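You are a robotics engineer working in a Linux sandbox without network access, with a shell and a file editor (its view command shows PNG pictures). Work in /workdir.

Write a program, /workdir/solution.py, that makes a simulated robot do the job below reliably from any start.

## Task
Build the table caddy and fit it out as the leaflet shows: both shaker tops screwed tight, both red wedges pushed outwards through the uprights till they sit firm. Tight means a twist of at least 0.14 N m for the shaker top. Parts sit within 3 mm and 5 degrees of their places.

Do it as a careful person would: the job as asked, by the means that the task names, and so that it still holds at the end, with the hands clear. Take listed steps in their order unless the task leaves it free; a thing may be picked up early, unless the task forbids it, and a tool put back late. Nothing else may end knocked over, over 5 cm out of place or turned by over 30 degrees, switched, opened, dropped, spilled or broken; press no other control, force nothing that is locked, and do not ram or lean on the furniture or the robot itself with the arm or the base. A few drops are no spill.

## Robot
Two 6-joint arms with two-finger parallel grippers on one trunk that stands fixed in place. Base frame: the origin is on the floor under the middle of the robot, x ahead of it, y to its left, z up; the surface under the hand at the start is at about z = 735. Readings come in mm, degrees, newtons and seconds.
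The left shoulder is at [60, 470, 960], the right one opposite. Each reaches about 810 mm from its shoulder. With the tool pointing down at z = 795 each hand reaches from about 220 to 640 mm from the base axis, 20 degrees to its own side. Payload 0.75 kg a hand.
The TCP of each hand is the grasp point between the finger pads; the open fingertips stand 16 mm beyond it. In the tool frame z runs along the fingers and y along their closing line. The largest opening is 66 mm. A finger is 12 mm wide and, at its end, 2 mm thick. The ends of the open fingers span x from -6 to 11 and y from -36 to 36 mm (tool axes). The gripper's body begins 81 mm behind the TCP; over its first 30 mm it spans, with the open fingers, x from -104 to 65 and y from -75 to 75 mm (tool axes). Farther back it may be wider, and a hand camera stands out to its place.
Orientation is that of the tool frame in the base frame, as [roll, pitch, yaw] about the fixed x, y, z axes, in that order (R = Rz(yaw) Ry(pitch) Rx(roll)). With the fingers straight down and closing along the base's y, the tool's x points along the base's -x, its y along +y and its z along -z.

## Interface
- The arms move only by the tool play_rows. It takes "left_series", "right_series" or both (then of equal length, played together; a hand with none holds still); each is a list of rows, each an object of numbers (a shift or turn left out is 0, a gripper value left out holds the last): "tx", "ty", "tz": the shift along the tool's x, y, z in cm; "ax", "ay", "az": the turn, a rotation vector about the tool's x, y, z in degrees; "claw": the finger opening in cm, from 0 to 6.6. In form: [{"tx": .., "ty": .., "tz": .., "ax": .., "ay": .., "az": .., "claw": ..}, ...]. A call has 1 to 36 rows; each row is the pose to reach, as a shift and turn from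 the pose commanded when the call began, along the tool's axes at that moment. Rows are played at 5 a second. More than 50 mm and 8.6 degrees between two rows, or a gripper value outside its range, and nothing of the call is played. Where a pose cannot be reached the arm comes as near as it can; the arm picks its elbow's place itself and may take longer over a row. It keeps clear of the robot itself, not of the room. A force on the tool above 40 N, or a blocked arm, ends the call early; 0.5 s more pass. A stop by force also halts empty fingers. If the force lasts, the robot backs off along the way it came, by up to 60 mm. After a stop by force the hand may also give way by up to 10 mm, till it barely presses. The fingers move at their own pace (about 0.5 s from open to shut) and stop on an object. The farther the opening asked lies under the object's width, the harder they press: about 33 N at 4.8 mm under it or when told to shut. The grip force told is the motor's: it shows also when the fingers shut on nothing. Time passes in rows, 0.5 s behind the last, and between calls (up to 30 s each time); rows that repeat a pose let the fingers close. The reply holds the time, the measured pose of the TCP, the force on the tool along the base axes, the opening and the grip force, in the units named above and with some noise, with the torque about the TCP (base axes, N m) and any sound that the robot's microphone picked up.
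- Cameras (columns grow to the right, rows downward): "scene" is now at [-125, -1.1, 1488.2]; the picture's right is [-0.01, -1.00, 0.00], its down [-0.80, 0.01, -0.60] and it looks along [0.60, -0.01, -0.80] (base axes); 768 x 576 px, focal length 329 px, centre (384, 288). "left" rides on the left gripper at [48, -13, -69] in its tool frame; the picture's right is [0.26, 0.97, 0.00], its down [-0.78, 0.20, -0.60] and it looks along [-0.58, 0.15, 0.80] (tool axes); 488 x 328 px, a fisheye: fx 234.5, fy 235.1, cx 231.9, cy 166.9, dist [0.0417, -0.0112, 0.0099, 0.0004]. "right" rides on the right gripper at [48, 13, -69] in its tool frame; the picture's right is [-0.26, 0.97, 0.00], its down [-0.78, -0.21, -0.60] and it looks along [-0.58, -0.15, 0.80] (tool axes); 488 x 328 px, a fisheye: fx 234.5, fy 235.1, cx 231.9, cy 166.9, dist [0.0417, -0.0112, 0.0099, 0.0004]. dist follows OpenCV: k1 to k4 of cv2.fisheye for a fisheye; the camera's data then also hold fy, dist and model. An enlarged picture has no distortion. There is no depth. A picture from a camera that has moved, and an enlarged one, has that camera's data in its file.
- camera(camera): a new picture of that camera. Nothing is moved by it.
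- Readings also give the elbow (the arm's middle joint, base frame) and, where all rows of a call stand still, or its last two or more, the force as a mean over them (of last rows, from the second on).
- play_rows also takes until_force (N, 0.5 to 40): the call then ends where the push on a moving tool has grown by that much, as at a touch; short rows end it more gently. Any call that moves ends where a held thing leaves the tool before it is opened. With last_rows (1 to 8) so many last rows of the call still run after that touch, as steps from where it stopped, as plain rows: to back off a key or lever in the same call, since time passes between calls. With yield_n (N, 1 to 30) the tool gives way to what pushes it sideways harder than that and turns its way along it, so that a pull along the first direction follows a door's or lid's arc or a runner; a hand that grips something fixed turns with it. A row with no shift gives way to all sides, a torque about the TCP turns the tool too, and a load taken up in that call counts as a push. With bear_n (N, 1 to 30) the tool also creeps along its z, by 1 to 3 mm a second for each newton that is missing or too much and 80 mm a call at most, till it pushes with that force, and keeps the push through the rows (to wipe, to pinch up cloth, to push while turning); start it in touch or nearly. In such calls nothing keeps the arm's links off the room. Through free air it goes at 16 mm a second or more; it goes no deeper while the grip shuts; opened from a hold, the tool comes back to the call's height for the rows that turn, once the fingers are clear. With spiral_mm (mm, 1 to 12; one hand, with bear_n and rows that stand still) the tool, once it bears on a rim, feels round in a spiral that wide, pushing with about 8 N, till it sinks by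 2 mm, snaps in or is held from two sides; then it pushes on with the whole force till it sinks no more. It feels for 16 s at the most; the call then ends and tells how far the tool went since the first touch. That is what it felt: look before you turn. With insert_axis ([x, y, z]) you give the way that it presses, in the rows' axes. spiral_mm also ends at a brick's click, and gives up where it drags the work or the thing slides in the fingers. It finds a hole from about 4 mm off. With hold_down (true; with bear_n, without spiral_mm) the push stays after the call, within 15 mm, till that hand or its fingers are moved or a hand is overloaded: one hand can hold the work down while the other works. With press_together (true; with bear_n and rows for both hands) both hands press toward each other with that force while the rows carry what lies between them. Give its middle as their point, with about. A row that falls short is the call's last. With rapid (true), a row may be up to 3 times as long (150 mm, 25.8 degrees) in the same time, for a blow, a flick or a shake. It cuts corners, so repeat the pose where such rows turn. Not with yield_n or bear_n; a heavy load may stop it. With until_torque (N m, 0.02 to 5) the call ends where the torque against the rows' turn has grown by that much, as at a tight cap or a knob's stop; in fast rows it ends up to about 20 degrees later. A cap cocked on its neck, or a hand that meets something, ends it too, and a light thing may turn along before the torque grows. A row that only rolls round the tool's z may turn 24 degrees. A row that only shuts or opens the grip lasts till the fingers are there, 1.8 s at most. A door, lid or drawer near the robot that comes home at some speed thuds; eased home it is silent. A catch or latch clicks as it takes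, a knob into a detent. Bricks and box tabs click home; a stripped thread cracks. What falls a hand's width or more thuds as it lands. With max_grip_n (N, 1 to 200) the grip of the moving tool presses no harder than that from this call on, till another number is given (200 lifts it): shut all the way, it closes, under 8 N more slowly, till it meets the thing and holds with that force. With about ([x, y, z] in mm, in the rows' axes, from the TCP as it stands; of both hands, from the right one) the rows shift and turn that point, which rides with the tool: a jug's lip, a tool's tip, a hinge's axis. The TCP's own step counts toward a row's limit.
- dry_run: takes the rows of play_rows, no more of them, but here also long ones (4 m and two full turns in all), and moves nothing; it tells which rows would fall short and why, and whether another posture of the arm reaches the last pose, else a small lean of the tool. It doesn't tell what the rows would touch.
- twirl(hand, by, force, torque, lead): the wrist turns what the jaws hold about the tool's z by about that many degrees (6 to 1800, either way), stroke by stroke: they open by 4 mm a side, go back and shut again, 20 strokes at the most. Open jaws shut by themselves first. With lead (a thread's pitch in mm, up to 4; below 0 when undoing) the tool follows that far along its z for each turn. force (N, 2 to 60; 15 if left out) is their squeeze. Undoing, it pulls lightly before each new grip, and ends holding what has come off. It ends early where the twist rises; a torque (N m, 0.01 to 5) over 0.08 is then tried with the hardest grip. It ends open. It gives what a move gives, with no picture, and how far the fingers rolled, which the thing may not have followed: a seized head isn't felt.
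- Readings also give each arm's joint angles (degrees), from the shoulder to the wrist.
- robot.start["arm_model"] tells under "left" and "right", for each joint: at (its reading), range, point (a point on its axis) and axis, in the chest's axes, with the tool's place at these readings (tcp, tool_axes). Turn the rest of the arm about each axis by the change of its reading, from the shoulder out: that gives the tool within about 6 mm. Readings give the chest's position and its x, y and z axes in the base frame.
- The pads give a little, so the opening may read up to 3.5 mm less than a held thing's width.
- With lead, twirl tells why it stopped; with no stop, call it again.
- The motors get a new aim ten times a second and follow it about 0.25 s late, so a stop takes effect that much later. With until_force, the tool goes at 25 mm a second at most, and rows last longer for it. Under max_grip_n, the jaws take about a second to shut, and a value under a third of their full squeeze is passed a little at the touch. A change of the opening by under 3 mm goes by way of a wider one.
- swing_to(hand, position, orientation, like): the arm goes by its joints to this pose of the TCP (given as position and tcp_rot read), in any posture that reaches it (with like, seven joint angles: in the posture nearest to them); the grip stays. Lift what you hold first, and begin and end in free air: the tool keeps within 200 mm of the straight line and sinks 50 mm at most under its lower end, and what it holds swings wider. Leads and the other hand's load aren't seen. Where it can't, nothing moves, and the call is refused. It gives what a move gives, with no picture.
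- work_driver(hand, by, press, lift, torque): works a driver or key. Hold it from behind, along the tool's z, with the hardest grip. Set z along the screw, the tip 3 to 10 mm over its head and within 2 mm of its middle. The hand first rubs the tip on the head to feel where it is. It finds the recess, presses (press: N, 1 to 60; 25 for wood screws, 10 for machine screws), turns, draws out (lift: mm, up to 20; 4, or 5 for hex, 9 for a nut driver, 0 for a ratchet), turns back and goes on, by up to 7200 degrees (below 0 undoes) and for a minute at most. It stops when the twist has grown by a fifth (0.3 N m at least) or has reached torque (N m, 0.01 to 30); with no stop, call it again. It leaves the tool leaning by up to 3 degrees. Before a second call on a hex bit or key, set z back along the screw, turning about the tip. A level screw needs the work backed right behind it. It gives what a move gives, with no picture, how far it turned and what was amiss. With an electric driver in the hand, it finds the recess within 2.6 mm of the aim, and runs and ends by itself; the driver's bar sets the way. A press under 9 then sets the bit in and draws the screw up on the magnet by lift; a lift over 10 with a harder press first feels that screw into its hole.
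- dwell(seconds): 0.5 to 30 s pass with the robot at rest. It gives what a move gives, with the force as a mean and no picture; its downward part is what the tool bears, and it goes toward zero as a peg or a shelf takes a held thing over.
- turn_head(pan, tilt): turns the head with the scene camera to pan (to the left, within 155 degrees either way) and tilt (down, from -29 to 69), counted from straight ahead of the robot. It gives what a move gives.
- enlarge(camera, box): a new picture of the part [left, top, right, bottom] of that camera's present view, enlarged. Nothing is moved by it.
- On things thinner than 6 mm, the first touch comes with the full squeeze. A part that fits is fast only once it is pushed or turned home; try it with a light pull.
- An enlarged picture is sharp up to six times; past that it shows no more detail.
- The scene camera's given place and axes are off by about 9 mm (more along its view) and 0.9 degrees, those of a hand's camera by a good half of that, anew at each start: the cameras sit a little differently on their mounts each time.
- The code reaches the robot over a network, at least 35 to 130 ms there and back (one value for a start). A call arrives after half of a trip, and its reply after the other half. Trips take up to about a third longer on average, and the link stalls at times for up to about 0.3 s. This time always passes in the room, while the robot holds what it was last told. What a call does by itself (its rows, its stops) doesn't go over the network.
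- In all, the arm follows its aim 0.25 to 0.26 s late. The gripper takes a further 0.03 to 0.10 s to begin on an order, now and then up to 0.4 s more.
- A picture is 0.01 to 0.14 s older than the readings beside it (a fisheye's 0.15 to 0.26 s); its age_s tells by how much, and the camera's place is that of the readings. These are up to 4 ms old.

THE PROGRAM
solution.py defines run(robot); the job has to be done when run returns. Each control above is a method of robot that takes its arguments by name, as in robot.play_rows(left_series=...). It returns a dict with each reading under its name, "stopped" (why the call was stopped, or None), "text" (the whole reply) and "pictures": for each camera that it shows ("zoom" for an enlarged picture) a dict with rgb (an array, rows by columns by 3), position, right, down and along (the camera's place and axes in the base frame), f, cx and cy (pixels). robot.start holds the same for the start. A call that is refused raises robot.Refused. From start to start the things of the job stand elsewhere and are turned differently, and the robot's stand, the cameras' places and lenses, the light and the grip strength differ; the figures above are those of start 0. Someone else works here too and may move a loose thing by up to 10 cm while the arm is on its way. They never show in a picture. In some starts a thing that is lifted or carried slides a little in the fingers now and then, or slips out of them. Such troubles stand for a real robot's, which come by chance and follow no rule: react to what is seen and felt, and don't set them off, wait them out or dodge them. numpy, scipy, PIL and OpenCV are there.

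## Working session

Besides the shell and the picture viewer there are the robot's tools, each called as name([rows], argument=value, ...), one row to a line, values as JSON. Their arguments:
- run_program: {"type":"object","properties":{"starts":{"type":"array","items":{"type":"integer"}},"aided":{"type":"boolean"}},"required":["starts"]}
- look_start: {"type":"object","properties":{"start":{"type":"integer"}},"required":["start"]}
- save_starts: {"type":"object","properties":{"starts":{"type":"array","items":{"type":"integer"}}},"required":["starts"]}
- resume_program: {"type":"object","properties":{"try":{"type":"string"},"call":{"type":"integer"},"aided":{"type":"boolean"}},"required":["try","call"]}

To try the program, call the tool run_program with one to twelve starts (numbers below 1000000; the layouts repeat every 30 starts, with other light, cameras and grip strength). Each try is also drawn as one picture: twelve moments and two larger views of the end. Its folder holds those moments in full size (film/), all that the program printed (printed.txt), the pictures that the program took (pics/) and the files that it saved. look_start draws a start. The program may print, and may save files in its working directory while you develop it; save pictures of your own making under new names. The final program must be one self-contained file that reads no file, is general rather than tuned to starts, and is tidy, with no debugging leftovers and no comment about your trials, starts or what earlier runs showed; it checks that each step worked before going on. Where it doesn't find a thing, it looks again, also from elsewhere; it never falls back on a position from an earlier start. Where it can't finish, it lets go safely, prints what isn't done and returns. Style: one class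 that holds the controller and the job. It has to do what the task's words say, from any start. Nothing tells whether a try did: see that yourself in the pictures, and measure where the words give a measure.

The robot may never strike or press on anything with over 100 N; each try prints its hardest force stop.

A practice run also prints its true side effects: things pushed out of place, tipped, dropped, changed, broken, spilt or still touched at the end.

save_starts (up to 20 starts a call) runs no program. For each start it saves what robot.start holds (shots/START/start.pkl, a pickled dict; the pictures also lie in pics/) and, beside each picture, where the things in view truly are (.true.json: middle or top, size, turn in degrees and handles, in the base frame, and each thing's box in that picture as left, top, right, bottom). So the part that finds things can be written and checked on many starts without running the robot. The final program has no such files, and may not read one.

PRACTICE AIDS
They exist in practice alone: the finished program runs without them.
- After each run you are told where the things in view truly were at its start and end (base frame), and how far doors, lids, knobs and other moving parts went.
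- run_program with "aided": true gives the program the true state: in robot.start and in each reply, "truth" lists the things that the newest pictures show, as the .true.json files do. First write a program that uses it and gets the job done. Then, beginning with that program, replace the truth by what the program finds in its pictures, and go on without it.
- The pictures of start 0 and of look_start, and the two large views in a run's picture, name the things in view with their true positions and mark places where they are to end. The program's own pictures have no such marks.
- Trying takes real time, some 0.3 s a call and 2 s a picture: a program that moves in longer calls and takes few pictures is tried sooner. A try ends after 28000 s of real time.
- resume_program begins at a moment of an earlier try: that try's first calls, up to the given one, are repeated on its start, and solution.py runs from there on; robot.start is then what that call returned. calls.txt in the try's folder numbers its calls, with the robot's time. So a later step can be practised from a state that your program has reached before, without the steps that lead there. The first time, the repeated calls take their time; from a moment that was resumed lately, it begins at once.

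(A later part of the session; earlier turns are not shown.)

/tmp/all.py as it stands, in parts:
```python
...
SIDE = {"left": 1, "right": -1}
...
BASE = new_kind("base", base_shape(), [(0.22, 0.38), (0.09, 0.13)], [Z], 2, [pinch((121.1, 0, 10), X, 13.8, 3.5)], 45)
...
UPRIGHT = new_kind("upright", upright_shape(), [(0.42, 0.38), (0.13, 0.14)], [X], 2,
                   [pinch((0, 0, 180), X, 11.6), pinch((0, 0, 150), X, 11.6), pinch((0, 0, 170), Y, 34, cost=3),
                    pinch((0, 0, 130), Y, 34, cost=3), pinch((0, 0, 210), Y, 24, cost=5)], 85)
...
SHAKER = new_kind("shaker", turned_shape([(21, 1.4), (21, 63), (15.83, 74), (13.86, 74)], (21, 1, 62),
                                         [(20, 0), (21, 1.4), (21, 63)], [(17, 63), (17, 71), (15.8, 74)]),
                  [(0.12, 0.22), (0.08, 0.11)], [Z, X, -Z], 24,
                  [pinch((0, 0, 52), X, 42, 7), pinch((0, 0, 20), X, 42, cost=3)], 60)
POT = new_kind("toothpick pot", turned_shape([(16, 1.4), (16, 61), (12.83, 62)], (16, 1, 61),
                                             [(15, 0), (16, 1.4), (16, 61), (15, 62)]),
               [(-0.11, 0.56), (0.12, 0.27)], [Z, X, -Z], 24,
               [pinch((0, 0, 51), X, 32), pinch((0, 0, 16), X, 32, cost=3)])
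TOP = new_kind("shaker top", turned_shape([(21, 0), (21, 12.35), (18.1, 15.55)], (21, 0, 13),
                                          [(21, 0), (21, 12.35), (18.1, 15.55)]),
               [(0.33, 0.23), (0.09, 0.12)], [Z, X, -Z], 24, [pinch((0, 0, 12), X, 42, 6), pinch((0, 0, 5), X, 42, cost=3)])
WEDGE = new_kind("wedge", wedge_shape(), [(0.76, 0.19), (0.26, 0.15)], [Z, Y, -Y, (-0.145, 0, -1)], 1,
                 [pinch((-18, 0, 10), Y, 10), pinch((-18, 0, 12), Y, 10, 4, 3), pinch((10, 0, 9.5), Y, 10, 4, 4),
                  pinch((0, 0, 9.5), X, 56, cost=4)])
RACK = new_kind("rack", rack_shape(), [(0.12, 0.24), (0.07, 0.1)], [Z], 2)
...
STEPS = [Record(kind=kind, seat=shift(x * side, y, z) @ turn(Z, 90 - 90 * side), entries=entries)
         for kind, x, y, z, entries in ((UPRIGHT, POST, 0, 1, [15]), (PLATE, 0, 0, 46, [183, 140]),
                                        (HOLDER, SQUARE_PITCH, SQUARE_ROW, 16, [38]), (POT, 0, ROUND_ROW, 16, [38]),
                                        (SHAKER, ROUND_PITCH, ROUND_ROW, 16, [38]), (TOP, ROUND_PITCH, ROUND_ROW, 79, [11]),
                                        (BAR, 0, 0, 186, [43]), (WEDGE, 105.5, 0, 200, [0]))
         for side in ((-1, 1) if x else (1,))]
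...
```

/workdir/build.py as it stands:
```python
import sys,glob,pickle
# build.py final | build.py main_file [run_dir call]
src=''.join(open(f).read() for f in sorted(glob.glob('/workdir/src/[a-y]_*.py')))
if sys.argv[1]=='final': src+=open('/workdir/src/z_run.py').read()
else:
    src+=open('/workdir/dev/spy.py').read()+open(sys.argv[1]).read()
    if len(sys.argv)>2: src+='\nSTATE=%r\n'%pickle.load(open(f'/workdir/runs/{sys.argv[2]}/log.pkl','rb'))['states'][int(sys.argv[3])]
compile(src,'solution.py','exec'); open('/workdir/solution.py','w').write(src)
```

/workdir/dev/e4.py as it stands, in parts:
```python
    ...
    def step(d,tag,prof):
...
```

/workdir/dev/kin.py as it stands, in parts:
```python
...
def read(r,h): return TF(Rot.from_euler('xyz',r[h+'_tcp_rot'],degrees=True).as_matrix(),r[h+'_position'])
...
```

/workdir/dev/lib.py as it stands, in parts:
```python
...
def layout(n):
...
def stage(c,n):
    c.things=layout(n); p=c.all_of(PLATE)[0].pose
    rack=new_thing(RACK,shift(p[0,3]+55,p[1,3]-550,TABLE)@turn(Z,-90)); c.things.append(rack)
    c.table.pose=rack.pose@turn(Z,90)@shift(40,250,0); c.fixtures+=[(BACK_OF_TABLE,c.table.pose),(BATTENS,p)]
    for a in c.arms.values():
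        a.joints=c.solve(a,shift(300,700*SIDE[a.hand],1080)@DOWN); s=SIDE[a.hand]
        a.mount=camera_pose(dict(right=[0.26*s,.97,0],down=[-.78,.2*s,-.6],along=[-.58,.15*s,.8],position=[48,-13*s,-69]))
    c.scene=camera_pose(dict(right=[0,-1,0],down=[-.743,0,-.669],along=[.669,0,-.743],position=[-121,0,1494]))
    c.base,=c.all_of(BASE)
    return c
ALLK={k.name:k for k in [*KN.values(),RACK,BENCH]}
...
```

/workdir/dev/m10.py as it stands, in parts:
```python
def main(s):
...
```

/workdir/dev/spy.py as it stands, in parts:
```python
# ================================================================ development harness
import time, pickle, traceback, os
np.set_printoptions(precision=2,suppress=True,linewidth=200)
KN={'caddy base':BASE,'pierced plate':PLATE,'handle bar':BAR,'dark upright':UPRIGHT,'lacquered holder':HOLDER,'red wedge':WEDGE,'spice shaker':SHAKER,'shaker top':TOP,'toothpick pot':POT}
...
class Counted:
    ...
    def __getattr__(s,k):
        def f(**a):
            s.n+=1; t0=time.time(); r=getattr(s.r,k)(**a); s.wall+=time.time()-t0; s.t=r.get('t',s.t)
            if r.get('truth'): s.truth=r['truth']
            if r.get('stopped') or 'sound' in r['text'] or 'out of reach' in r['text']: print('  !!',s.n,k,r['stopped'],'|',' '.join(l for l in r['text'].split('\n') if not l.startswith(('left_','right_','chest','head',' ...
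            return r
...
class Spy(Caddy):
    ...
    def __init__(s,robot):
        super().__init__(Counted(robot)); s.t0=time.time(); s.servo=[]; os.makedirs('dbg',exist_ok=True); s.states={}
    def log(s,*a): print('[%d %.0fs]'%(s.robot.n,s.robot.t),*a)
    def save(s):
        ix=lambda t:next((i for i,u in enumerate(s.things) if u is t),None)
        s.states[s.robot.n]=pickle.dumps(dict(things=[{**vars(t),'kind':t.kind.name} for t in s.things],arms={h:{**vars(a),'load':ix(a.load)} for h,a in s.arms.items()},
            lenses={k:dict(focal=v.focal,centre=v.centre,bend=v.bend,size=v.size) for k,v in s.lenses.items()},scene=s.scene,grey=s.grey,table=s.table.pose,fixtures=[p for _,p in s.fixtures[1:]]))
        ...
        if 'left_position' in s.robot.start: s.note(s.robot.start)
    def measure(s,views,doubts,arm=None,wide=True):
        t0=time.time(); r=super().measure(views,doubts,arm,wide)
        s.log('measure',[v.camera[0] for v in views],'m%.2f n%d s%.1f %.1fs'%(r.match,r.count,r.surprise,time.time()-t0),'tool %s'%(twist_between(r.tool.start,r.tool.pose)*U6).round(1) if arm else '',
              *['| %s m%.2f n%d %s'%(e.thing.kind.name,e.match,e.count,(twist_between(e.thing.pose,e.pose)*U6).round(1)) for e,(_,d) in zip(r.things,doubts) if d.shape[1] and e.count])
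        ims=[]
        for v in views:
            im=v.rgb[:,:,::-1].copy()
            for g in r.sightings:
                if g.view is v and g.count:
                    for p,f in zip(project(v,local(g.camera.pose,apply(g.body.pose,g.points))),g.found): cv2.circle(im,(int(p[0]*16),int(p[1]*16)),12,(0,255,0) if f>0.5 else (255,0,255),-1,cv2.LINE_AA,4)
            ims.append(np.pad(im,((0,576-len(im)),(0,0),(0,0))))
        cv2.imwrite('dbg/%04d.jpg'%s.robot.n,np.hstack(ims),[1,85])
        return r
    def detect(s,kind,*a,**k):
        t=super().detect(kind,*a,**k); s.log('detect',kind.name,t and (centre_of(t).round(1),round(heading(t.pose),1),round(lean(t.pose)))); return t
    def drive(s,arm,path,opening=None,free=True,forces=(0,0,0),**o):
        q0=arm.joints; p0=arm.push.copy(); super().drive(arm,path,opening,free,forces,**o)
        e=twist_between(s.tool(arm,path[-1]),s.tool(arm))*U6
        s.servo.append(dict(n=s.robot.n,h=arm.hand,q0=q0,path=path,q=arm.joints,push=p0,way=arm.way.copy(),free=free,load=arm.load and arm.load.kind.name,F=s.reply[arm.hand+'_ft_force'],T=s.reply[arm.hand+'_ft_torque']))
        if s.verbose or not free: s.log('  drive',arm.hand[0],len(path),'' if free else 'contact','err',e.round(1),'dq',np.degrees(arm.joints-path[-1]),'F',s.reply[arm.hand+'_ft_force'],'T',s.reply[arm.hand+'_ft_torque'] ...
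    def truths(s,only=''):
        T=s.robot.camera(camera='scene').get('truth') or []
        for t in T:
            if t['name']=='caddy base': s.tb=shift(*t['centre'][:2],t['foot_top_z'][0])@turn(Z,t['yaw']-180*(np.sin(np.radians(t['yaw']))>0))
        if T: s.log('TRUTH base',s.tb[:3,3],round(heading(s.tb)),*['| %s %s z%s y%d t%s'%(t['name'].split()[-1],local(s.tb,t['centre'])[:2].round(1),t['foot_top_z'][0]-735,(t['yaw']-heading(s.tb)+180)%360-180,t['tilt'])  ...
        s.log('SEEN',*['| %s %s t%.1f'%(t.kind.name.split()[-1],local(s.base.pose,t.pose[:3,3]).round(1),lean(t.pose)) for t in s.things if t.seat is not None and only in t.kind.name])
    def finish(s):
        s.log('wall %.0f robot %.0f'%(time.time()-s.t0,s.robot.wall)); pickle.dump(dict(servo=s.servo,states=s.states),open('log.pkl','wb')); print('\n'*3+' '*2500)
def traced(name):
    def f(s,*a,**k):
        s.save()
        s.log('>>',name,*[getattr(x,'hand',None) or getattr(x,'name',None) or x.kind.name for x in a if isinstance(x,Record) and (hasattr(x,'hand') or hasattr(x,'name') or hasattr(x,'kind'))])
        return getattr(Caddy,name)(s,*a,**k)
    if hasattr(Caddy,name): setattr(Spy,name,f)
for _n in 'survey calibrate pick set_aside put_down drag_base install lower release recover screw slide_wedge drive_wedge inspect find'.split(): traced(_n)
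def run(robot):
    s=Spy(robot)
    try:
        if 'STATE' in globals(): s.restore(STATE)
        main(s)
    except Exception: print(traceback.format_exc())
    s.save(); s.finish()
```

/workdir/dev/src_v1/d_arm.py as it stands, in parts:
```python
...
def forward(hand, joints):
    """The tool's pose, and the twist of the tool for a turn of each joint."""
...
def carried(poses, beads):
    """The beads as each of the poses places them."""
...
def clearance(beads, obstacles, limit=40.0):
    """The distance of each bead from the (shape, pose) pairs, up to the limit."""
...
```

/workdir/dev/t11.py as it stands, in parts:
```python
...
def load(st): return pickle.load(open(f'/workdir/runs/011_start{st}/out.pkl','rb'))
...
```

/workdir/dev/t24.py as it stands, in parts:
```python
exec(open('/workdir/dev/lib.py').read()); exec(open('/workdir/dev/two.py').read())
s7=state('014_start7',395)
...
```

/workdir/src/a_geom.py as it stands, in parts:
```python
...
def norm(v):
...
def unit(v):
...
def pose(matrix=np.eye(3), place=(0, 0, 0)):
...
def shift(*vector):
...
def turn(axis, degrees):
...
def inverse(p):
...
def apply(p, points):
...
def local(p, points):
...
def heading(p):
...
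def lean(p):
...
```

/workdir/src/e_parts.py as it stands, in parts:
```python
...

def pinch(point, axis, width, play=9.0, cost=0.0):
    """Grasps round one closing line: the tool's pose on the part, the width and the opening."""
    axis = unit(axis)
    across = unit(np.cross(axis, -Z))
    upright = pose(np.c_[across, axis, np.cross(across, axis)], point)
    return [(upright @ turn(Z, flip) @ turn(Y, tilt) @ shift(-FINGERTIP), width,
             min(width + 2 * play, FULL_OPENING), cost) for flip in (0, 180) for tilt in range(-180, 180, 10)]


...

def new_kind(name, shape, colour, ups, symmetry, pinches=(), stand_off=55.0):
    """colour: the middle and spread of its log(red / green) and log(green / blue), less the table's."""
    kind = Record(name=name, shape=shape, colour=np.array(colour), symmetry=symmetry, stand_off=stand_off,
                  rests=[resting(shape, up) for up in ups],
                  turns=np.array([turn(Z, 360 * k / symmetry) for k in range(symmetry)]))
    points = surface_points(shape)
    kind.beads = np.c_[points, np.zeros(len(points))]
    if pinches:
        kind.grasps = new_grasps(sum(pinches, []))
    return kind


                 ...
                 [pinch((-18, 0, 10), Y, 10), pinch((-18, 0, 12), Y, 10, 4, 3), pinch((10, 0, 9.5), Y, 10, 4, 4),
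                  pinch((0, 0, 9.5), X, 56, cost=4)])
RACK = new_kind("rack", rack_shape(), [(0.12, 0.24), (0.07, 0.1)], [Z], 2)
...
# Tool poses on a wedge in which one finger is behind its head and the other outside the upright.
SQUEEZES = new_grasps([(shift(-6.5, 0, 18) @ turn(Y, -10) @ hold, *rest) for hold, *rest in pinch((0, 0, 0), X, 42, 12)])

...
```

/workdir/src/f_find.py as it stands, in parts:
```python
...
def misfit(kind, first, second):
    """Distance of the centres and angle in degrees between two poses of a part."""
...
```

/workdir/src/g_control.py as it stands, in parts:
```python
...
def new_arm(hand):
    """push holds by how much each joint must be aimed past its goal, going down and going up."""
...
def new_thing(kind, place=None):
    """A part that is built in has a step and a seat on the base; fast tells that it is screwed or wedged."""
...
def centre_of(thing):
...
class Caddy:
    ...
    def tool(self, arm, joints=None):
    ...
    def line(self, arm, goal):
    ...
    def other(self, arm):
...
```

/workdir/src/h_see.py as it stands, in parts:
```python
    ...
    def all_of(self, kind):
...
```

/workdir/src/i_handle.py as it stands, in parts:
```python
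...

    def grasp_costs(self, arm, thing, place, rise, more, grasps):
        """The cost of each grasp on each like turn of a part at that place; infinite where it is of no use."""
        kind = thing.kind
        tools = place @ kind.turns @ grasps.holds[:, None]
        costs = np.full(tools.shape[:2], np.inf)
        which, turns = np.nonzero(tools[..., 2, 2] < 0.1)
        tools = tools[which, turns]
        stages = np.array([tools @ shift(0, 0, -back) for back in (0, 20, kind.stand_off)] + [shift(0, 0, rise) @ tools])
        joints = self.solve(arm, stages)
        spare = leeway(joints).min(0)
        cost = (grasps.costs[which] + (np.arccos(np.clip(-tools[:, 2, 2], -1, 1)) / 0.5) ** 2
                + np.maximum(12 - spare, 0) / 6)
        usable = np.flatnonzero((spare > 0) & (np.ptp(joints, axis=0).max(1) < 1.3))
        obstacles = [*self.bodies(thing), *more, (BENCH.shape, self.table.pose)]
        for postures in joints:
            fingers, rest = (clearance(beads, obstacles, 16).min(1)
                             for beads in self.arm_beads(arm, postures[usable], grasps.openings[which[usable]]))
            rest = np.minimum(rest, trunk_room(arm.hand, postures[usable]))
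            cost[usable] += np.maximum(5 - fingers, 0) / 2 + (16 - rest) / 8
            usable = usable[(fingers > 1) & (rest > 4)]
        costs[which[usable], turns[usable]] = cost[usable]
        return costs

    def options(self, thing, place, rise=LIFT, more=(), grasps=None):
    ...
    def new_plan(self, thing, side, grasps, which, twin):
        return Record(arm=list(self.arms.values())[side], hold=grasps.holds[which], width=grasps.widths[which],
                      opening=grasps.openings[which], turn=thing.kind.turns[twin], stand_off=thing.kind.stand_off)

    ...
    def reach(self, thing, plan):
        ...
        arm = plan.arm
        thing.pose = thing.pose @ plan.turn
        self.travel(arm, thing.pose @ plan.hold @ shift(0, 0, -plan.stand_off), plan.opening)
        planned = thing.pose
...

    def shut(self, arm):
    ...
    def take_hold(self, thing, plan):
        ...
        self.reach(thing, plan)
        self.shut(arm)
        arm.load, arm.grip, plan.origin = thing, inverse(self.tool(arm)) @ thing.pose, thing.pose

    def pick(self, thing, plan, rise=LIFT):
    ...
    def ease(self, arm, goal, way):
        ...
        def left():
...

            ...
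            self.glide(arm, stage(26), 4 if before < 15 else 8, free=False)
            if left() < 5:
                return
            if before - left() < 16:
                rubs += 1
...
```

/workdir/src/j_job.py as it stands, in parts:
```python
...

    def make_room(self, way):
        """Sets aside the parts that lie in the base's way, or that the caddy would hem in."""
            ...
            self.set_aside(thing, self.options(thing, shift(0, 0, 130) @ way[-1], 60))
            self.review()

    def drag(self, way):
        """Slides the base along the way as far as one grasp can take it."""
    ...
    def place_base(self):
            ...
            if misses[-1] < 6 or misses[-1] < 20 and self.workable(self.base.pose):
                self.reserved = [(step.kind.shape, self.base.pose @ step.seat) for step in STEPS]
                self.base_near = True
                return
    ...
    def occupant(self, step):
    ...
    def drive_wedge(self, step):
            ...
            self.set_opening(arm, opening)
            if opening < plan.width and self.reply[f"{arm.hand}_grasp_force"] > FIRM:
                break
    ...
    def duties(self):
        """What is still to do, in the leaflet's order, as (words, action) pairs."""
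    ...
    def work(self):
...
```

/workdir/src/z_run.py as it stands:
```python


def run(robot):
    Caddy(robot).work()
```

```bash
cd /workdir && python3 - <<'E'
s=open('dev/spy.py').read()
a=s.index("    def save(s):"); b=s.index("    def measure(")
s=s[:a]+'''    def save(s): s.states[s.robot.n]=freeze(s)
    def restore(s,b):
        thaw(s,b)
        s.note(s.robot.dwell(seconds=0.5))
    def note(s,r):
        if 'left_position' in r: super().note(r)
'''+s[b:]
a=s.index("    def detect("); b=s.index("    def drive(")
s=s[:a]+'''    def detect(s,t,*a,**k):
        r=super().detect(t,*a,**k); s.log('detect',t.kind.name,r and (centre_of(t).round(1),round(heading(t.pose),1),round(lean(t.pose)))); return r
    def lose(s,t): s.event('LOST',t.kind.name); super().lose(t)
    def event(s,*a): s.log('!!',*a); s.events.append('%d %s'%(s.robot.n,' '.join(map(str,a))[:70]))
    def set_opening(s,arm,o):
        super().set_opening(arm,o)
        if o<46 and o!=14: s.log('  grip',o,'w',arm.width,'F',s.reply[arm.hand+'_grasp_force'])
    def recover(s):
        s.event(sys.exc_info()[1],[f.name for f in traceback.extract_tb(sys.exc_info()[2]) if f.name!='f'][2:]); s.truths(); super().recover()
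    def enrol(s,t,st):
        r=super().enrol(t,st); s.log('enrol',st.name,r,np.round(misfit(t.kind,t.pose,s.base.pose@st.seat),1)); s.truths(t.kind.name.split()[-1]); return r
    def top_height(s,*a):
        h=super().top_height(*a); s.log('height %.1f'%h); s.truths('shaker'); return h
'''+s[b:]
s=s.replace("import time, pickle, traceback, os","import time, pickle, traceback, os, io, sys\n"+'''def _refs(): return {**{k:v for k,v in globals().items() if k.isupper() and isinstance(v,Record)},**{'S%d'%i:v for i,v in enumerate(STEPS)},**{k+'.shape':v.shape for k,v in globals().items() if k.isupper() and isinstance(v,Record) and hasattr(v,'shape')}}
def freeze(s):
    ids={id(v):k for k,v in _refs().items()}; f=io.BytesIO()
    class P(pickle.Pickler):
        def persistent_id(p,o): return ids.get(id(o))
    d={k:v for k,v in vars(s).items() if k not in ('robot','troubles','reply','servo','states','t0','events')}
    d['lenses']={k:Record(focal=v.focal,centre=v.centre,bend=v.bend,size=v.size) for k,v in s.lenses.items()}
    P(f).dump(d); return f.getvalue()
def thaw(s,b):
    R=_refs()
    class U(pickle.Unpickler):
        def persistent_load(u,k): return R[k]
    vars(s).update(U(io.BytesIO(b)).load())
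    for h,a in s.arms.items(): vars(a).update({**vars(new_arm(h)),**vars(a)})
    for t in s.things+s.missing: vars(t).update({**vars(new_thing(None)),**vars(t)})''')
s=s.replace("s.states={}","s.states={}; s.events=[]; s.robot.spy=s")
s=s.replace("print('  !!',s.n,k,r['stopped'],'|',","s.spy.event(k,r['stopped'],'|',")
s=s.replace(",'Tz %.3f'%(s.tool(arm)[:3,2]@s.reply[arm.hand+'_ft_torque']),'Tz0 %.3f'%(forward(arm.hand,arm.joints)[0][:3,2]@s.reply[arm.hand+'_ft_torque'])",",*(['oT',s.reply[s.other(arm).hand+'_ft_torque'][2]] if len(path)==1 else [])")
s=s.replace("        if T: s.log(","        s.T=T\n        if T and hasattr(s,'tb'): s.log(").replace("        s.log('SEEN'","        if s.base.pose is not None: s.log('SEEN'")
a=s.index("    def finish("); b=s.index("def traced")
s=s[:a]+'''    def verdict(s):
        s.truths(); out=[]
        for st in STEPS if s.T else []:
            want=s.tb@st.seat@shift(0,0,-5.7*(st.kind is TOP)); E=[]
            for t in s.T:
                if KN.get(t['name']) is st.kind:
                    p=shift(*t['centre'][:2],t['foot_top_z'][0])@turn(Z,t['yaw']); E.append((norm(p[:3,3]-want[:3,3]),max(misfit(st.kind,p,want)[1],t['tilt']),local(want,p[:3,3])[0]))
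            e=min(E,default=(-1,-1,0)); out.append(st.kind.name.split()[-1][:2]+('%.1f'%e[0] if st.kind is not WEDGE else '%+.1f(%.1f)'%(e[2],e[0]))+('/%.0f'%e[1] if e[1]>1.5 else ''))
        return ' '.join(out)
    def finish(s):
        v=s.verdict(); s.log('wall %.0f robot %.0f'%(time.time()-s.t0,s.robot.wall)); pickle.dump(dict(servo=s.servo,states=s.states),open('log.pkl','wb'))
        print('\\n'*3+' '*2500); print('EVENTS',' ; '.join(s.events[:8])); print('END',next(s.duties(),['ok'])[0],v,'wall %.0f'%(time.time()-s.t0))
'''+s[b:]
a=s.index("def traced"); b=s.index("def run(")
s=s[:a]+'''def traced(name):
    g=getattr(Spy,name)
    def f(s,*a,**k):
        s.save()
        s.log('>>',name,*[getattr(x,'hand',None) or getattr(x,'name',None) or x.kind.name for x in a if isinstance(x,Record) and (hasattr(x,'hand') or hasattr(x,'name') or hasattr(x,'kind'))])
        return g(s,*a,**k)
    setattr(Spy,name,f)
for _n in 'survey calibrate place_base pick set_aside set_down drag install fit_in release recover screw run_down tighten drive_wedge inspect find rub'.split(): traced(_n)
'''+s[b:]
open('dev/spy.py','w').write(s)
open('dev/m0.py','w').write("def main(s): s.work()\n")
s=open('dev/lib.py').read()
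s=s.replace("    c.base,=c.all_of(BASE)\n    return c","    c.base,=c.all_of(BASE); c.missing=[]; c.surveyed=True\n    for a in c.arms.values(): a.fixes=[0]*7\n    return c")
a=s.index("ALLK={")
s=s[:a]+'''_spy=open('/workdir/dev/spy.py').read(); exec(_spy[:_spy.index("np.set_printoptions")])
class Off(Caddy):
    def __init__(s): super().__init__(Record(Refused=KeyboardInterrupt,start=None))
    def note(s,r): pass
def state(run,n,s=None):
    s=s or Off(); S=pickle.load(open(f'/workdir/runs/{run}/log.pkl','rb'))['states']; thaw(s,S[max(k for k in S if k<=n)]); return s
'''
open('dev/lib.py','w').write(s)
E
cat > dev/fake.py <<'E'
exec(open('/workdir/dev/lib.py').read())
import traceback
class Fake(Off):
    reply={h+k:v for h in SIDE for k,v in (('_ft_torque',[0,0,0]),('_grasp_force',2))}
    def drive(s,arm,path,opening=None,free=True,forces=0):
        if opening is not None: arm.width=opening
        s.rows+=len(path); arm.joints=path[-1]
        if arm.load is not None: arm.load.pose=s.tool(arm)@arm.grip
    def set_opening(s,arm,o): arm.width=o if o else arm.plan.width
    def sight(s,*a,**k): return True
    def review(s): pass
    def sight_load(s,*a,**k): return True
    def take_hold(s,t,plan):
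        k=int(np.abs(t.kind.grasps.holds-plan.hold).sum((1,2)).argmin()); s.out.append('%s%s%d/%d'%(plan.arm.hand[0].upper(),t.kind.name.split()[-1][:2],k//72,abs(k%36-18))); super().take_hold(t,plan)
    def set_aside(s,*a): s.out.append('*'); super().set_aside(*a)
    def choose_station(s):
        t=time.time(); way=super().choose_station(); s.out.append('(%d,%d,%d %.0fs)'%(way[-1][0,3],way[-1][1,3],heading(way[-1]),time.time()-t)); return way
    def tighten(s,*a): super().tighten(*a); return True
    def regrip(s,arm,path): arm.joints=path[0]
    def drive_wedge(s,st): super().drive_wedge(st); s.occupant(st).fast=True
    def route(s,*a):
        r=super().route(*a)
        if r is None: s.out.append('!')
        return r
    def release(s,arm):
        t=arm.load; super().release(arm)
        if t and t.kind not in (BASE,WEDGE): t.pose=shift(0,0,2)@t.pose
    def recover(s):
        e=sys.exc_info()[1]; raise ValueError('%r %s'%(e,[f.name for f in traceback.extract_tb(e.__traceback__)][1:]))
import builtins
for n in eval(sys.argv[1]):
    c=stage(Fake(),n); c.rows=0; c.out=[]; t0=time.time(); print=lambda *a:0
    try: c.work()
    except ValueError as e: c.out.append('\n   FAIL %s'%e)
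    builtins.print(n,' '.join(c.out).replace('* ','*').replace('0/','' ),c.rows,'%.0fs'%(time.time()-t0),flush=True)
E
export OMP_NUM_THREADS=1; python3 dev/fake.py "[0,7]"
```

```text
0 (407,-30,-90 1s) *Rba0 Rba1 Rup1/5 Rup1 Lpl4 
   FAIL RuntimeError('the pierced plate does not sit right') ['install'] 543 2s
7 (395,-39,-80 1s) *Rba0 Lba0 Rup3 Rup1/1 Lpl5 
   FAIL RuntimeError('the pierced plate does not sit right') ['install'] 579 4s
```

```bash
cd /workdir && python3 - <<'E'
s=open('src/i_handle.py').read()
s=s.replace('''            if left() < 5:
                return
            if before - left() < 16:''','''            if before < 26 and left() < 5:
                return
            if before - left() < 16:''')
open('src/i_handle.py','w').write(s)
E
export OMP_NUM_THREADS=1; (python3 dev/fake.py "range(0,30,2)" > /tmp/f0.txt &  python3 dev/fake.py "range(1,30,2)" > /tmp/f1.txt; wait); cat /tmp/f0.txt /tmp/f1.txt | cut -c1-190
```

```text
0 (407,-30,-90 1s) *Rba0 Rba1 Rup1/5 Rup1 Lpl4 Lho3 Lho3 Rpo0 Rsh1 Rsh1 Rto1 Rto0 Rba1 Rwe2 Rwe0 2914 10s
2 (395,-40,-80 1s) Lba0 Rup3 Rup0 Lpl5 Lho0 Lho3 Rpo0 Rsh0 Rsh1 Rto0 Rto1 *Rba2/1 Rba1 Rwe2 Rwe0 2804 12s
4 (395,-40,-80 0s) *Lho0 *Rba0 Rba0 Rup3 Rup1 Lpl5 Lho0 Lho3 Rpo0 Rsh0 Rsh0 Rto0 Rto1 Rba1 Rwe2 Rwe1/1 3017 9s
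6 (395,-39,-80 1s) *Rba0 Lba0 Rup3 Rup1 Lpl5 Lho0 Lho3 Rpo1 Rsh0 Rsh2 Rto0 Rto0 Rba1 Rwe2 Rwe0 2836 9s
8 (395,-40,-79 1s) *Rto0 *Rba0 Rba3 Rup3 Rup1 Lpl5 Lho0 Lho3 Rpo0 Rsh0 Rsh0 Rto0 Rto4 Rba1 Rwe2 Rwe2 2988 12s
10 (395,-40,-80 1s) *Rwe0 *Rba0 Lba0 Rup3 Rup1 Lpl5 Lho0 Lho3 Rpo0 Rsh2 Rsh4 Rto0 Rto0 Rba1 Rwe2 Rwe1 2891 11s
12 (395,-39,-79 1s) *Lba0 Lba1 Rup3 Rup1 Lpl5 Lho0 Lho3 Rpo1 Rsh1 Rsh3 Rto0 Rto3 Lba2 Rwe2 Rwe0 3001 9s
14 (395,-40,-80 1s) *Rsh0 *Rba0 *Rwe0 *Rwe0 Lba0 Rup3 Rup1 Lpl5 Lho0 Lho3 Rpo0 Rsh0 Rsh1 Rto0 Rto0 Rba1 Rwe2 Rwe0 3077 10s
16 (407,10,-80 2s) *Lba0 Rba0 Rup1/5 Rup1/0 Lpl3 Lho1 Lho2 Rpo0 Rsh1 Rsh2 Rto1 Rto2 Lba1 Rwe3 Rwe1 2904 9s
18 (395,-39,-80 1s) *Rsh0 *Lba0 *Rwe0 Lba0 Rup3 Rup1/1 Lpl5 Lho0 Lho3 Rpo0 Rsh0 Rsh2 Rto0 Rto0 Lba2 Rwe2 *
   FAIL RuntimeError("the wedge can't be grasped") ['install', 'choose', 'set_aside', 'set_aside'] 2967 11s
20 (407,-30,-90 0s) *Lho0 *Rba0 Rba0 Rup1/5 Rup1 Lpl4 Lho3 Lho3 Rpo2 Rsh1 Rsh0 Rto1 Rto1 Rba1 Rwe2 Rwe0 2929 8s
22 (395,-40,-80 1s) *Rba0 *Rto4 Lba0 Rup3 Rup1 Lpl5 Lho0 Lho3 Rpo0 Rsh0 Rsh0 Rto0 Rto0 Rba1 Rwe2 Rwe4 3162 10s
24 (395,-70,-100 1s) *Lho0 *Rba0 Rba0 Rup1/4 Rup0 Lpl5 Rho3 *Lho0 Rho2 Rpo1 Rsh0 Rsh2 Rto0 Rto2 Rba0 Rwe2 Rwe0 3057 10s
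26 (395,-39,-80 1s) *Rto0 *Lba0 Lba1 Rup3 Rup1 Lpl5 Lho0 Lho3 Rpo0 Rsh0 Rsh0 Rto0 Rto0 Lba2 Rwe2 Rwe0 3111 10s
28 (395,-39,-80 1s) *Rba0 Lba0 Rup3 Rup1 Lpl5 Lho0 Lho3 Rpo0 Rsh0 Rsh1 Rto0 Rto0 Rba1 Rwe2 Rwe1 3025 9s
1 (395,-39,-80 1s) *Rto2 *Rsh0 *Lba0 *Rto2 *Rwe3/2 Lba0 Rup3 Rup1/2 Lpl5 Lho0 Lho3 Rpo0 Rsh0 Rsh0 Rto0 Rto0 Lba2 Rwe2 Rwe0 3364 15s
3 (395,-70,-99 1s) *Rpo0 *Lba2 Rba0 Rup1/4 Rup0 Lpl5 Rho2 *Lho0 Rho2 Rpo0 Rsh0 Rsh1 Rto0 Rto0 Lba4 Rwe2 Rwe0 3332 14s
5 (407,-30,-90 1s) *Rsh0 *Rba0 Lba2 Rup1/5 Rup1 Lpl4 Lho3 Lho3 Rpo3 Rsh1 Rsh2 Rto1 Rto0 Rba1 Rwe2 Rwe0 3059 9s
7 (395,-39,-80 1s) *Rba0 Lba0 Rup3 Rup1/1 Lpl5 Lho0 Lho3 Rpo0 Rsh0 Rsh0 Rto0 Rto1 Rba1 Rwe1/2 *Rwe2/3 Rwe0 3000 12s
9 (395,-30,-90 1s) *Rba0 Lba2 Rup1/4 Rup0 Lpl4 Lho3 Lho3 Rpo0 Rsh1 Rsh0 Rto1 Rto0 Rba1 Rwe2 *Rwe3/1 Rwe0 3016 10s
11 (407,-30,-90 1s) *Rba0 Rba0 Lba1 Lba2 Rup1/5 Rup1/1 Lpl4 Lho3 Lho3 Rpo0 Rsh1 Rsh0 Rto1 Rto0 Rba1 Rwe2 Rwe0 3077 9s
13 (395,-40,-80 0s) *Lba0 Rba1 Rup3 Rup1 Lpl5 Lho0 Lho3 Rpo1 Rsh0 Rsh0 Rto0 Rto0 Lba2 Rwe2 Rwe0 2807 8s
15 (407,10,-80 2s) *Lba0 Lba0 Rup1/5 Rup1/0 Lpl3 Lho1 Lho2 Rpo0 Rsh1 Rsh4 Rto1 Rto0 Lba1 Rwe3 Rwe1 2881 9s
17 (407,-30,-90 0s) *Rba0 Rba0 Rup1/5 Rup1 Lpl4 Lho3 Lho3 Rpo0 Rsh1 Rsh0 Rto1 Rto0 Rba1 Rwe3 Rwe0 2864 9s
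19 (395,-39,-80 1s) *Rto0 *Rsh0 *Lba0 Lba0 Rup3 Rup1/1 Lpl5 Lho0 Lho3 Rpo0 Rsh0 Rsh0 Rto0 Rto0 Lba2 Rwe2 Rwe0 3014 11s
21 (407,-30,-90 0s) *Lho0 *Lba2 Rba1 Rup1/5 Rup1 Lpl4 Lho3 Lho3 Rpo0 Rsh1 Rsh0 Rto1 Rto2 Lba2 Rwe2 Rwe0 3077 8s
23 (395,-40,-80 0s) *Lba0 Rba0 Rup3 Rup1 Lpl5 Lho0 Lho3 *Rpo4 Rpo0 Rsh0 Rsh2 Rto0 Rto0 Lba2 Rwe2 *Rwe3/2 Rwe0 3134 9s
25 (407,-30,-80 2s) *Lba0 Rba0 Rup1/3 Rup1 Lpl1/5 Lho0 Lho3 Rpo0 Rsh0 Rsh3 Rto0 Rto0 Lba2 Rwe3 Rwe0 2809 11s
27 (395,-39,-80 1s) *Rto0 *Rto0 *Lba0 *Rwe2/2 Lba1 Rup3 Rup1/1 Lpl5 Lho0 Lho3 Rpo0 Rsh0 Rsh0 Rto0 Rto0 Lba2 Rwe2 Rwe1 3132 12s
29 (395,-39,-79 1s) *Lba1 Lba2 Rup3 Rup1 Lpl5 Lho0 Lho3 Rpo0 Rsh0 Rsh0 Rto0 Rto2 Lba2 Rwe2 Rwe0 3054 9s
```

```bash
cd /workdir && export OMP_NUM_THREADS=1 && python3 - <<'E'
exec(open('/workdir/dev/lib.py').read())
c=stage(Off(),18)
for t in c.things: print(t.kind.name,t.pose[:3,3],round(heading(t.pose)), c.options(t,t.pose).min((1,2)) if t.kind is not RACK else '')
way=c.choose_station(); c.reserved=[(step.kind.shape, way[-1] @ step.seat) for step in STEPS]
for t in c.all_of(WEDGE): print(c.options(t,t.pose,more=c.reserved).min((1,2)),clearance(carried(t.pose[None], t.kind.beads), c.reserved, 190).min())
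E
```

```text
base [490.  44. 735.] -87 [0.4  0.94]
upright [ 570. -240.  738.] -90 [ inf 0.12]
upright [ 570. -160.  738.] -90 [ inf 0.49]
handle bar [324.  80. 735.] -85 [0.4  1.37]
holder [346. 299. 735.] -85 [0.01  inf]
holder [352. 457. 735.] 15 [0.01  inf]
pierced plate [515. 350. 751.] -90 [ 0. inf]
wedge [ 296. -165.  735.] 13 [ inf 2.39]
wedge [644. -96. 735.] -148 [inf inf]
shaker top [ 380. -380.  735.] 116 [inf  0.]
shaker top [ 522. -396.  735.] 131 [inf  0.]
shaker [ 286. -105.  735.] 20 [0.49 0.  ]
shaker [ 635. -160.  735.] -72 [inf inf]
toothpick pot [ 492. -298.  735.] -120 [inf  0.]
rack [ 570. -200.  735.] -90 
[ inf 2.39] 28.06540818523702
[inf inf] 112.89989050629069
```

```bash
cd /workdir && export OMP_NUM_THREADS=1 && python3 - <<'E'
exec(open('/workdir/dev/lib.py').read())
c=stage(Off(),18)
way=c.choose_station(); c.reserved=[(step.kind.shape, way[-1] @ step.seat) for step in STEPS]
t=c.all_of(WEDGE)[1]
for kind in (UPRIGHT,SHAKER,BASE,RACK):
    c.things=[u for u in c.things if u.kind is not kind]
    o=c.options(t,t.pose); print(kind.name,o.min((1,2)),[(k//72,k%36*10-180) for k in np.flatnonzero(np.isfinite(o[1,:,0]))],c.options(t,t.pose,more=c.reserved).min((1,2)))
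P=np.array([[*t.pose[:2,3],norm(t.pose[:2,3]-[60,-470])] for n in range(30) for t in layout(n) if t.kind in (WEDGE,TOP,SHAKER,POT)])
print(P.min(0),P.max(0),np.sort(P[:,2])[-25:].round())
E
```

```text
upright [inf inf] [] [inf inf]
shaker [ inf 6.31] [(np.int64(0), np.int64(-40)), (np.int64(1), np.int64(-40)), (np.int64(2), np.int64(-40)), (np.int64(2), np.int64(-30))] [inf inf]
base [ inf 6.31] [(np.int64(0), np.int64(-40)), (np.int64(1), np.int64(-40)), (np.int64(2), np.int64(-40)), (np.int64(2), np.int64(-30))] [inf inf]
rack [ inf 5.36] [(np.int64(0), np.int64(-40)), (np.int64(1), np.int64(-40)), (np.int64(2), np.int64(-40)), (np.int64(2), np.int64(-30))] [inf inf]
[ 259.  -562.   199.2] [762.    89.   725.46] [629. 631. 634. 637. 637. 645. 650. 653. 654. 654. 657. 657. 659. 663. 671. 673. 674. 693. 695. 697. 699. 705. 707. 715. 725.]
```

```bash
cd /workdir && export OMP_NUM_THREADS=1 && python3 - <<'E'
def sub(p,*pairs):
    s=open(p).read()
    for a,b in pairs:
        assert a in s,(p,a); s=s.replace(a,b)
    open(p,'w').write(s)
open('dev/ed.py','w').write('''def sub(p,*pairs):
    p='/workdir/src/'+p+'.py' if '/' not in p else p
    s=open(p).read()
    for a,b in pairs:
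        assert a in s,(p,a); s=s.replace(a,b)
    open(p,'w').write(s)
def cut(p,a,b,new):
    p='/workdir/src/'+p+'.py' if '/' not in p else p
    s=open(p).read(); i=s.index(a); j=s.index(b,i+1) if b else len(s); open(p,'w').write(s[:i]+new+s[j:])
''')
exec(open('dev/ed.py').read())
cut('e_parts','def pinch(','def new_kind(','''def pinch(point, axis, width, play=9.0, cost=0.0, askew=0):
    """Grasps round one closing line. Fingers that come askew turn the part as they shut."""
    axis = unit(axis)
    across = unit(np.cross(axis, -Z))
    upright = pose(np.c_[across, axis, np.cross(across, axis)], point)
    tools = [turn(Z, flip) @ turn(Y, tilt) @ shift(-FINGERTIP) for flip in (0, 180) for tilt in range(-180, 180, 10)]
    return [(upright @ tool, upright @ turn(Z, askew) @ tool, width, min(width + 2 * play, FULL_OPENING), cost)
            for tool in tools]


def new_grasps(rows, place=np.eye(4)):
    """holds are the tool's poses on the held part, aims those on the part before the fingers shut."""
    holds, aims, widths, openings, costs = map(np.array, zip(*rows))
    return Record(holds=place @ holds, aims=place @ aims, widths=widths, openings=openings, costs=costs)


''')
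cut('e_parts','SQUEEZES =','\n','SQUEEZES = new_grasps(pinch((0, 0, 0), X, 42, 12), shift(-6.5, 0, 18) @ turn(Y, -10))')
sub('e_parts',("pinch((0, 0, 9.5), X, 56, cost=4)])","pinch((0, 0, 9.5), X, 56, cost=4), *[pinch((-16, 0, 10), Y, 10, 10, 6, askew) for askew in (-22, 22)]])"))
sub('i_handle',("def grasp_costs(self, arm, thing, place, rise, more, grasps):","def grasp_costs(self, arm, thing, place, rise, more, grasps):"),
 ("        tools = place @ kind.turns @ grasps.holds[:, None]\n","        tools = place @ kind.turns @ (grasps.aims if place is thing.pose else grasps.holds)[:, None]\n"),
 ("hold=grasps.holds[which], width=grasps.widths[which],\n                      opening=grasps.openings[which], turn=thing.kind.turns[twin], stand_off=thing.kind.stand_off)",
  "hold=grasps.holds[which], aim=grasps.aims[which],\n                      width=grasps.widths[which], opening=grasps.openings[which], turn=thing.kind.turns[twin],\n                      stand_off=thing.kind.stand_off)"),
 ("thing.pose @ plan.hold","thing.pose @ plan.aim"),
 ("        self.shut(arm)\n        arm.load,","        self.shut(arm)\n        thing.pose = thing.pose @ plan.aim @ inverse(plan.hold)\n        arm.load,"))
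cut('j_job','    def make_room(','    def drag(','''    def hinders(self, thing):
        """Whether a part that can be grasped now is in the caddy's way, or would be hemmed in when its turn comes."""
        room = clearance(carried(thing.pose[None], thing.kind.beads), self.reserved, 200).min()
        cost = self.options(thing, thing.pose).min() if room < 200 else np.inf
        built = list(itertools.takewhile(lambda body: body[0] is not thing.kind.shape, self.reserved))
        return np.isfinite(cost) and (room < 18 or self.options(thing, thing.pose, more=built).min() > cost + 5)

    def make_room(self, way):
        """Keeps free the base's way and the caddy's place at its end."""
        self.reserved = [(BASE.shape, place) for place in way] + [(step.kind.shape, way[-1] @ step.seat) for step in STEPS]
        for _ in range(10):
            hindering = [thing for thing in self.things if thing.kind not in (BASE, PLATE, RACK, UPRIGHT)
                         and apply(thing.pose, thing.kind.shape.corners)[:, 2].min() < TABLE + 8 and self.hinders(thing)]
            if not hindering:
                return
            thing = min(hindering, key=lambda thing: self.options(thing, thing.pose).min())
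            self.set_aside(thing, self.options(thing, shift(0, 0, 260) @ way[-1], 0))
            self.review()

''')
sub('j_job',("                self.reserved = [(step.kind.shape, self.base.pose @ step.seat) for step in STEPS]\n",""),
 ("        self.review()\n        if all(thing.step","        self.review()\n        self.make_room([self.base.pose])\n        if all(thing.step"))
E
(python3 dev/fake.py "range(0,30,2)" > /tmp/f0.txt &  python3 dev/fake.py "range(1,30,2)" > /tmp/f1.txt; wait); cat /tmp/f0.txt /tmp/f1.txt | grep -B1 -E "FAIL|^18 " | cut -c1-190; cat /tmp/f0.txt /tmp/f1.txt | grep -o '\*' | wc -l; python3 build.py dev/m0.py
```

```text
16 (407,10,-80 2s) *Lba0 Rba0 Rup1/5 Rup1/0 Lpl3 Lho1 Lho2 Rpo0 Rsh1 Rsh2 Rto1 Rto2 Lba1 Rwe3 Rwe1 2913 17s
18 (395,-39,-80 2s) *Rsh0 *Lba0 *Rwe0 Lba0 Rup3 Rup1/1 Lpl5 Lho0 Lho3 Rpo0 Rsh0 Rsh2 *Rwe4 Rto0 Rto0 Lba2 Rwe2 Rwe0 3355 20s
59
```

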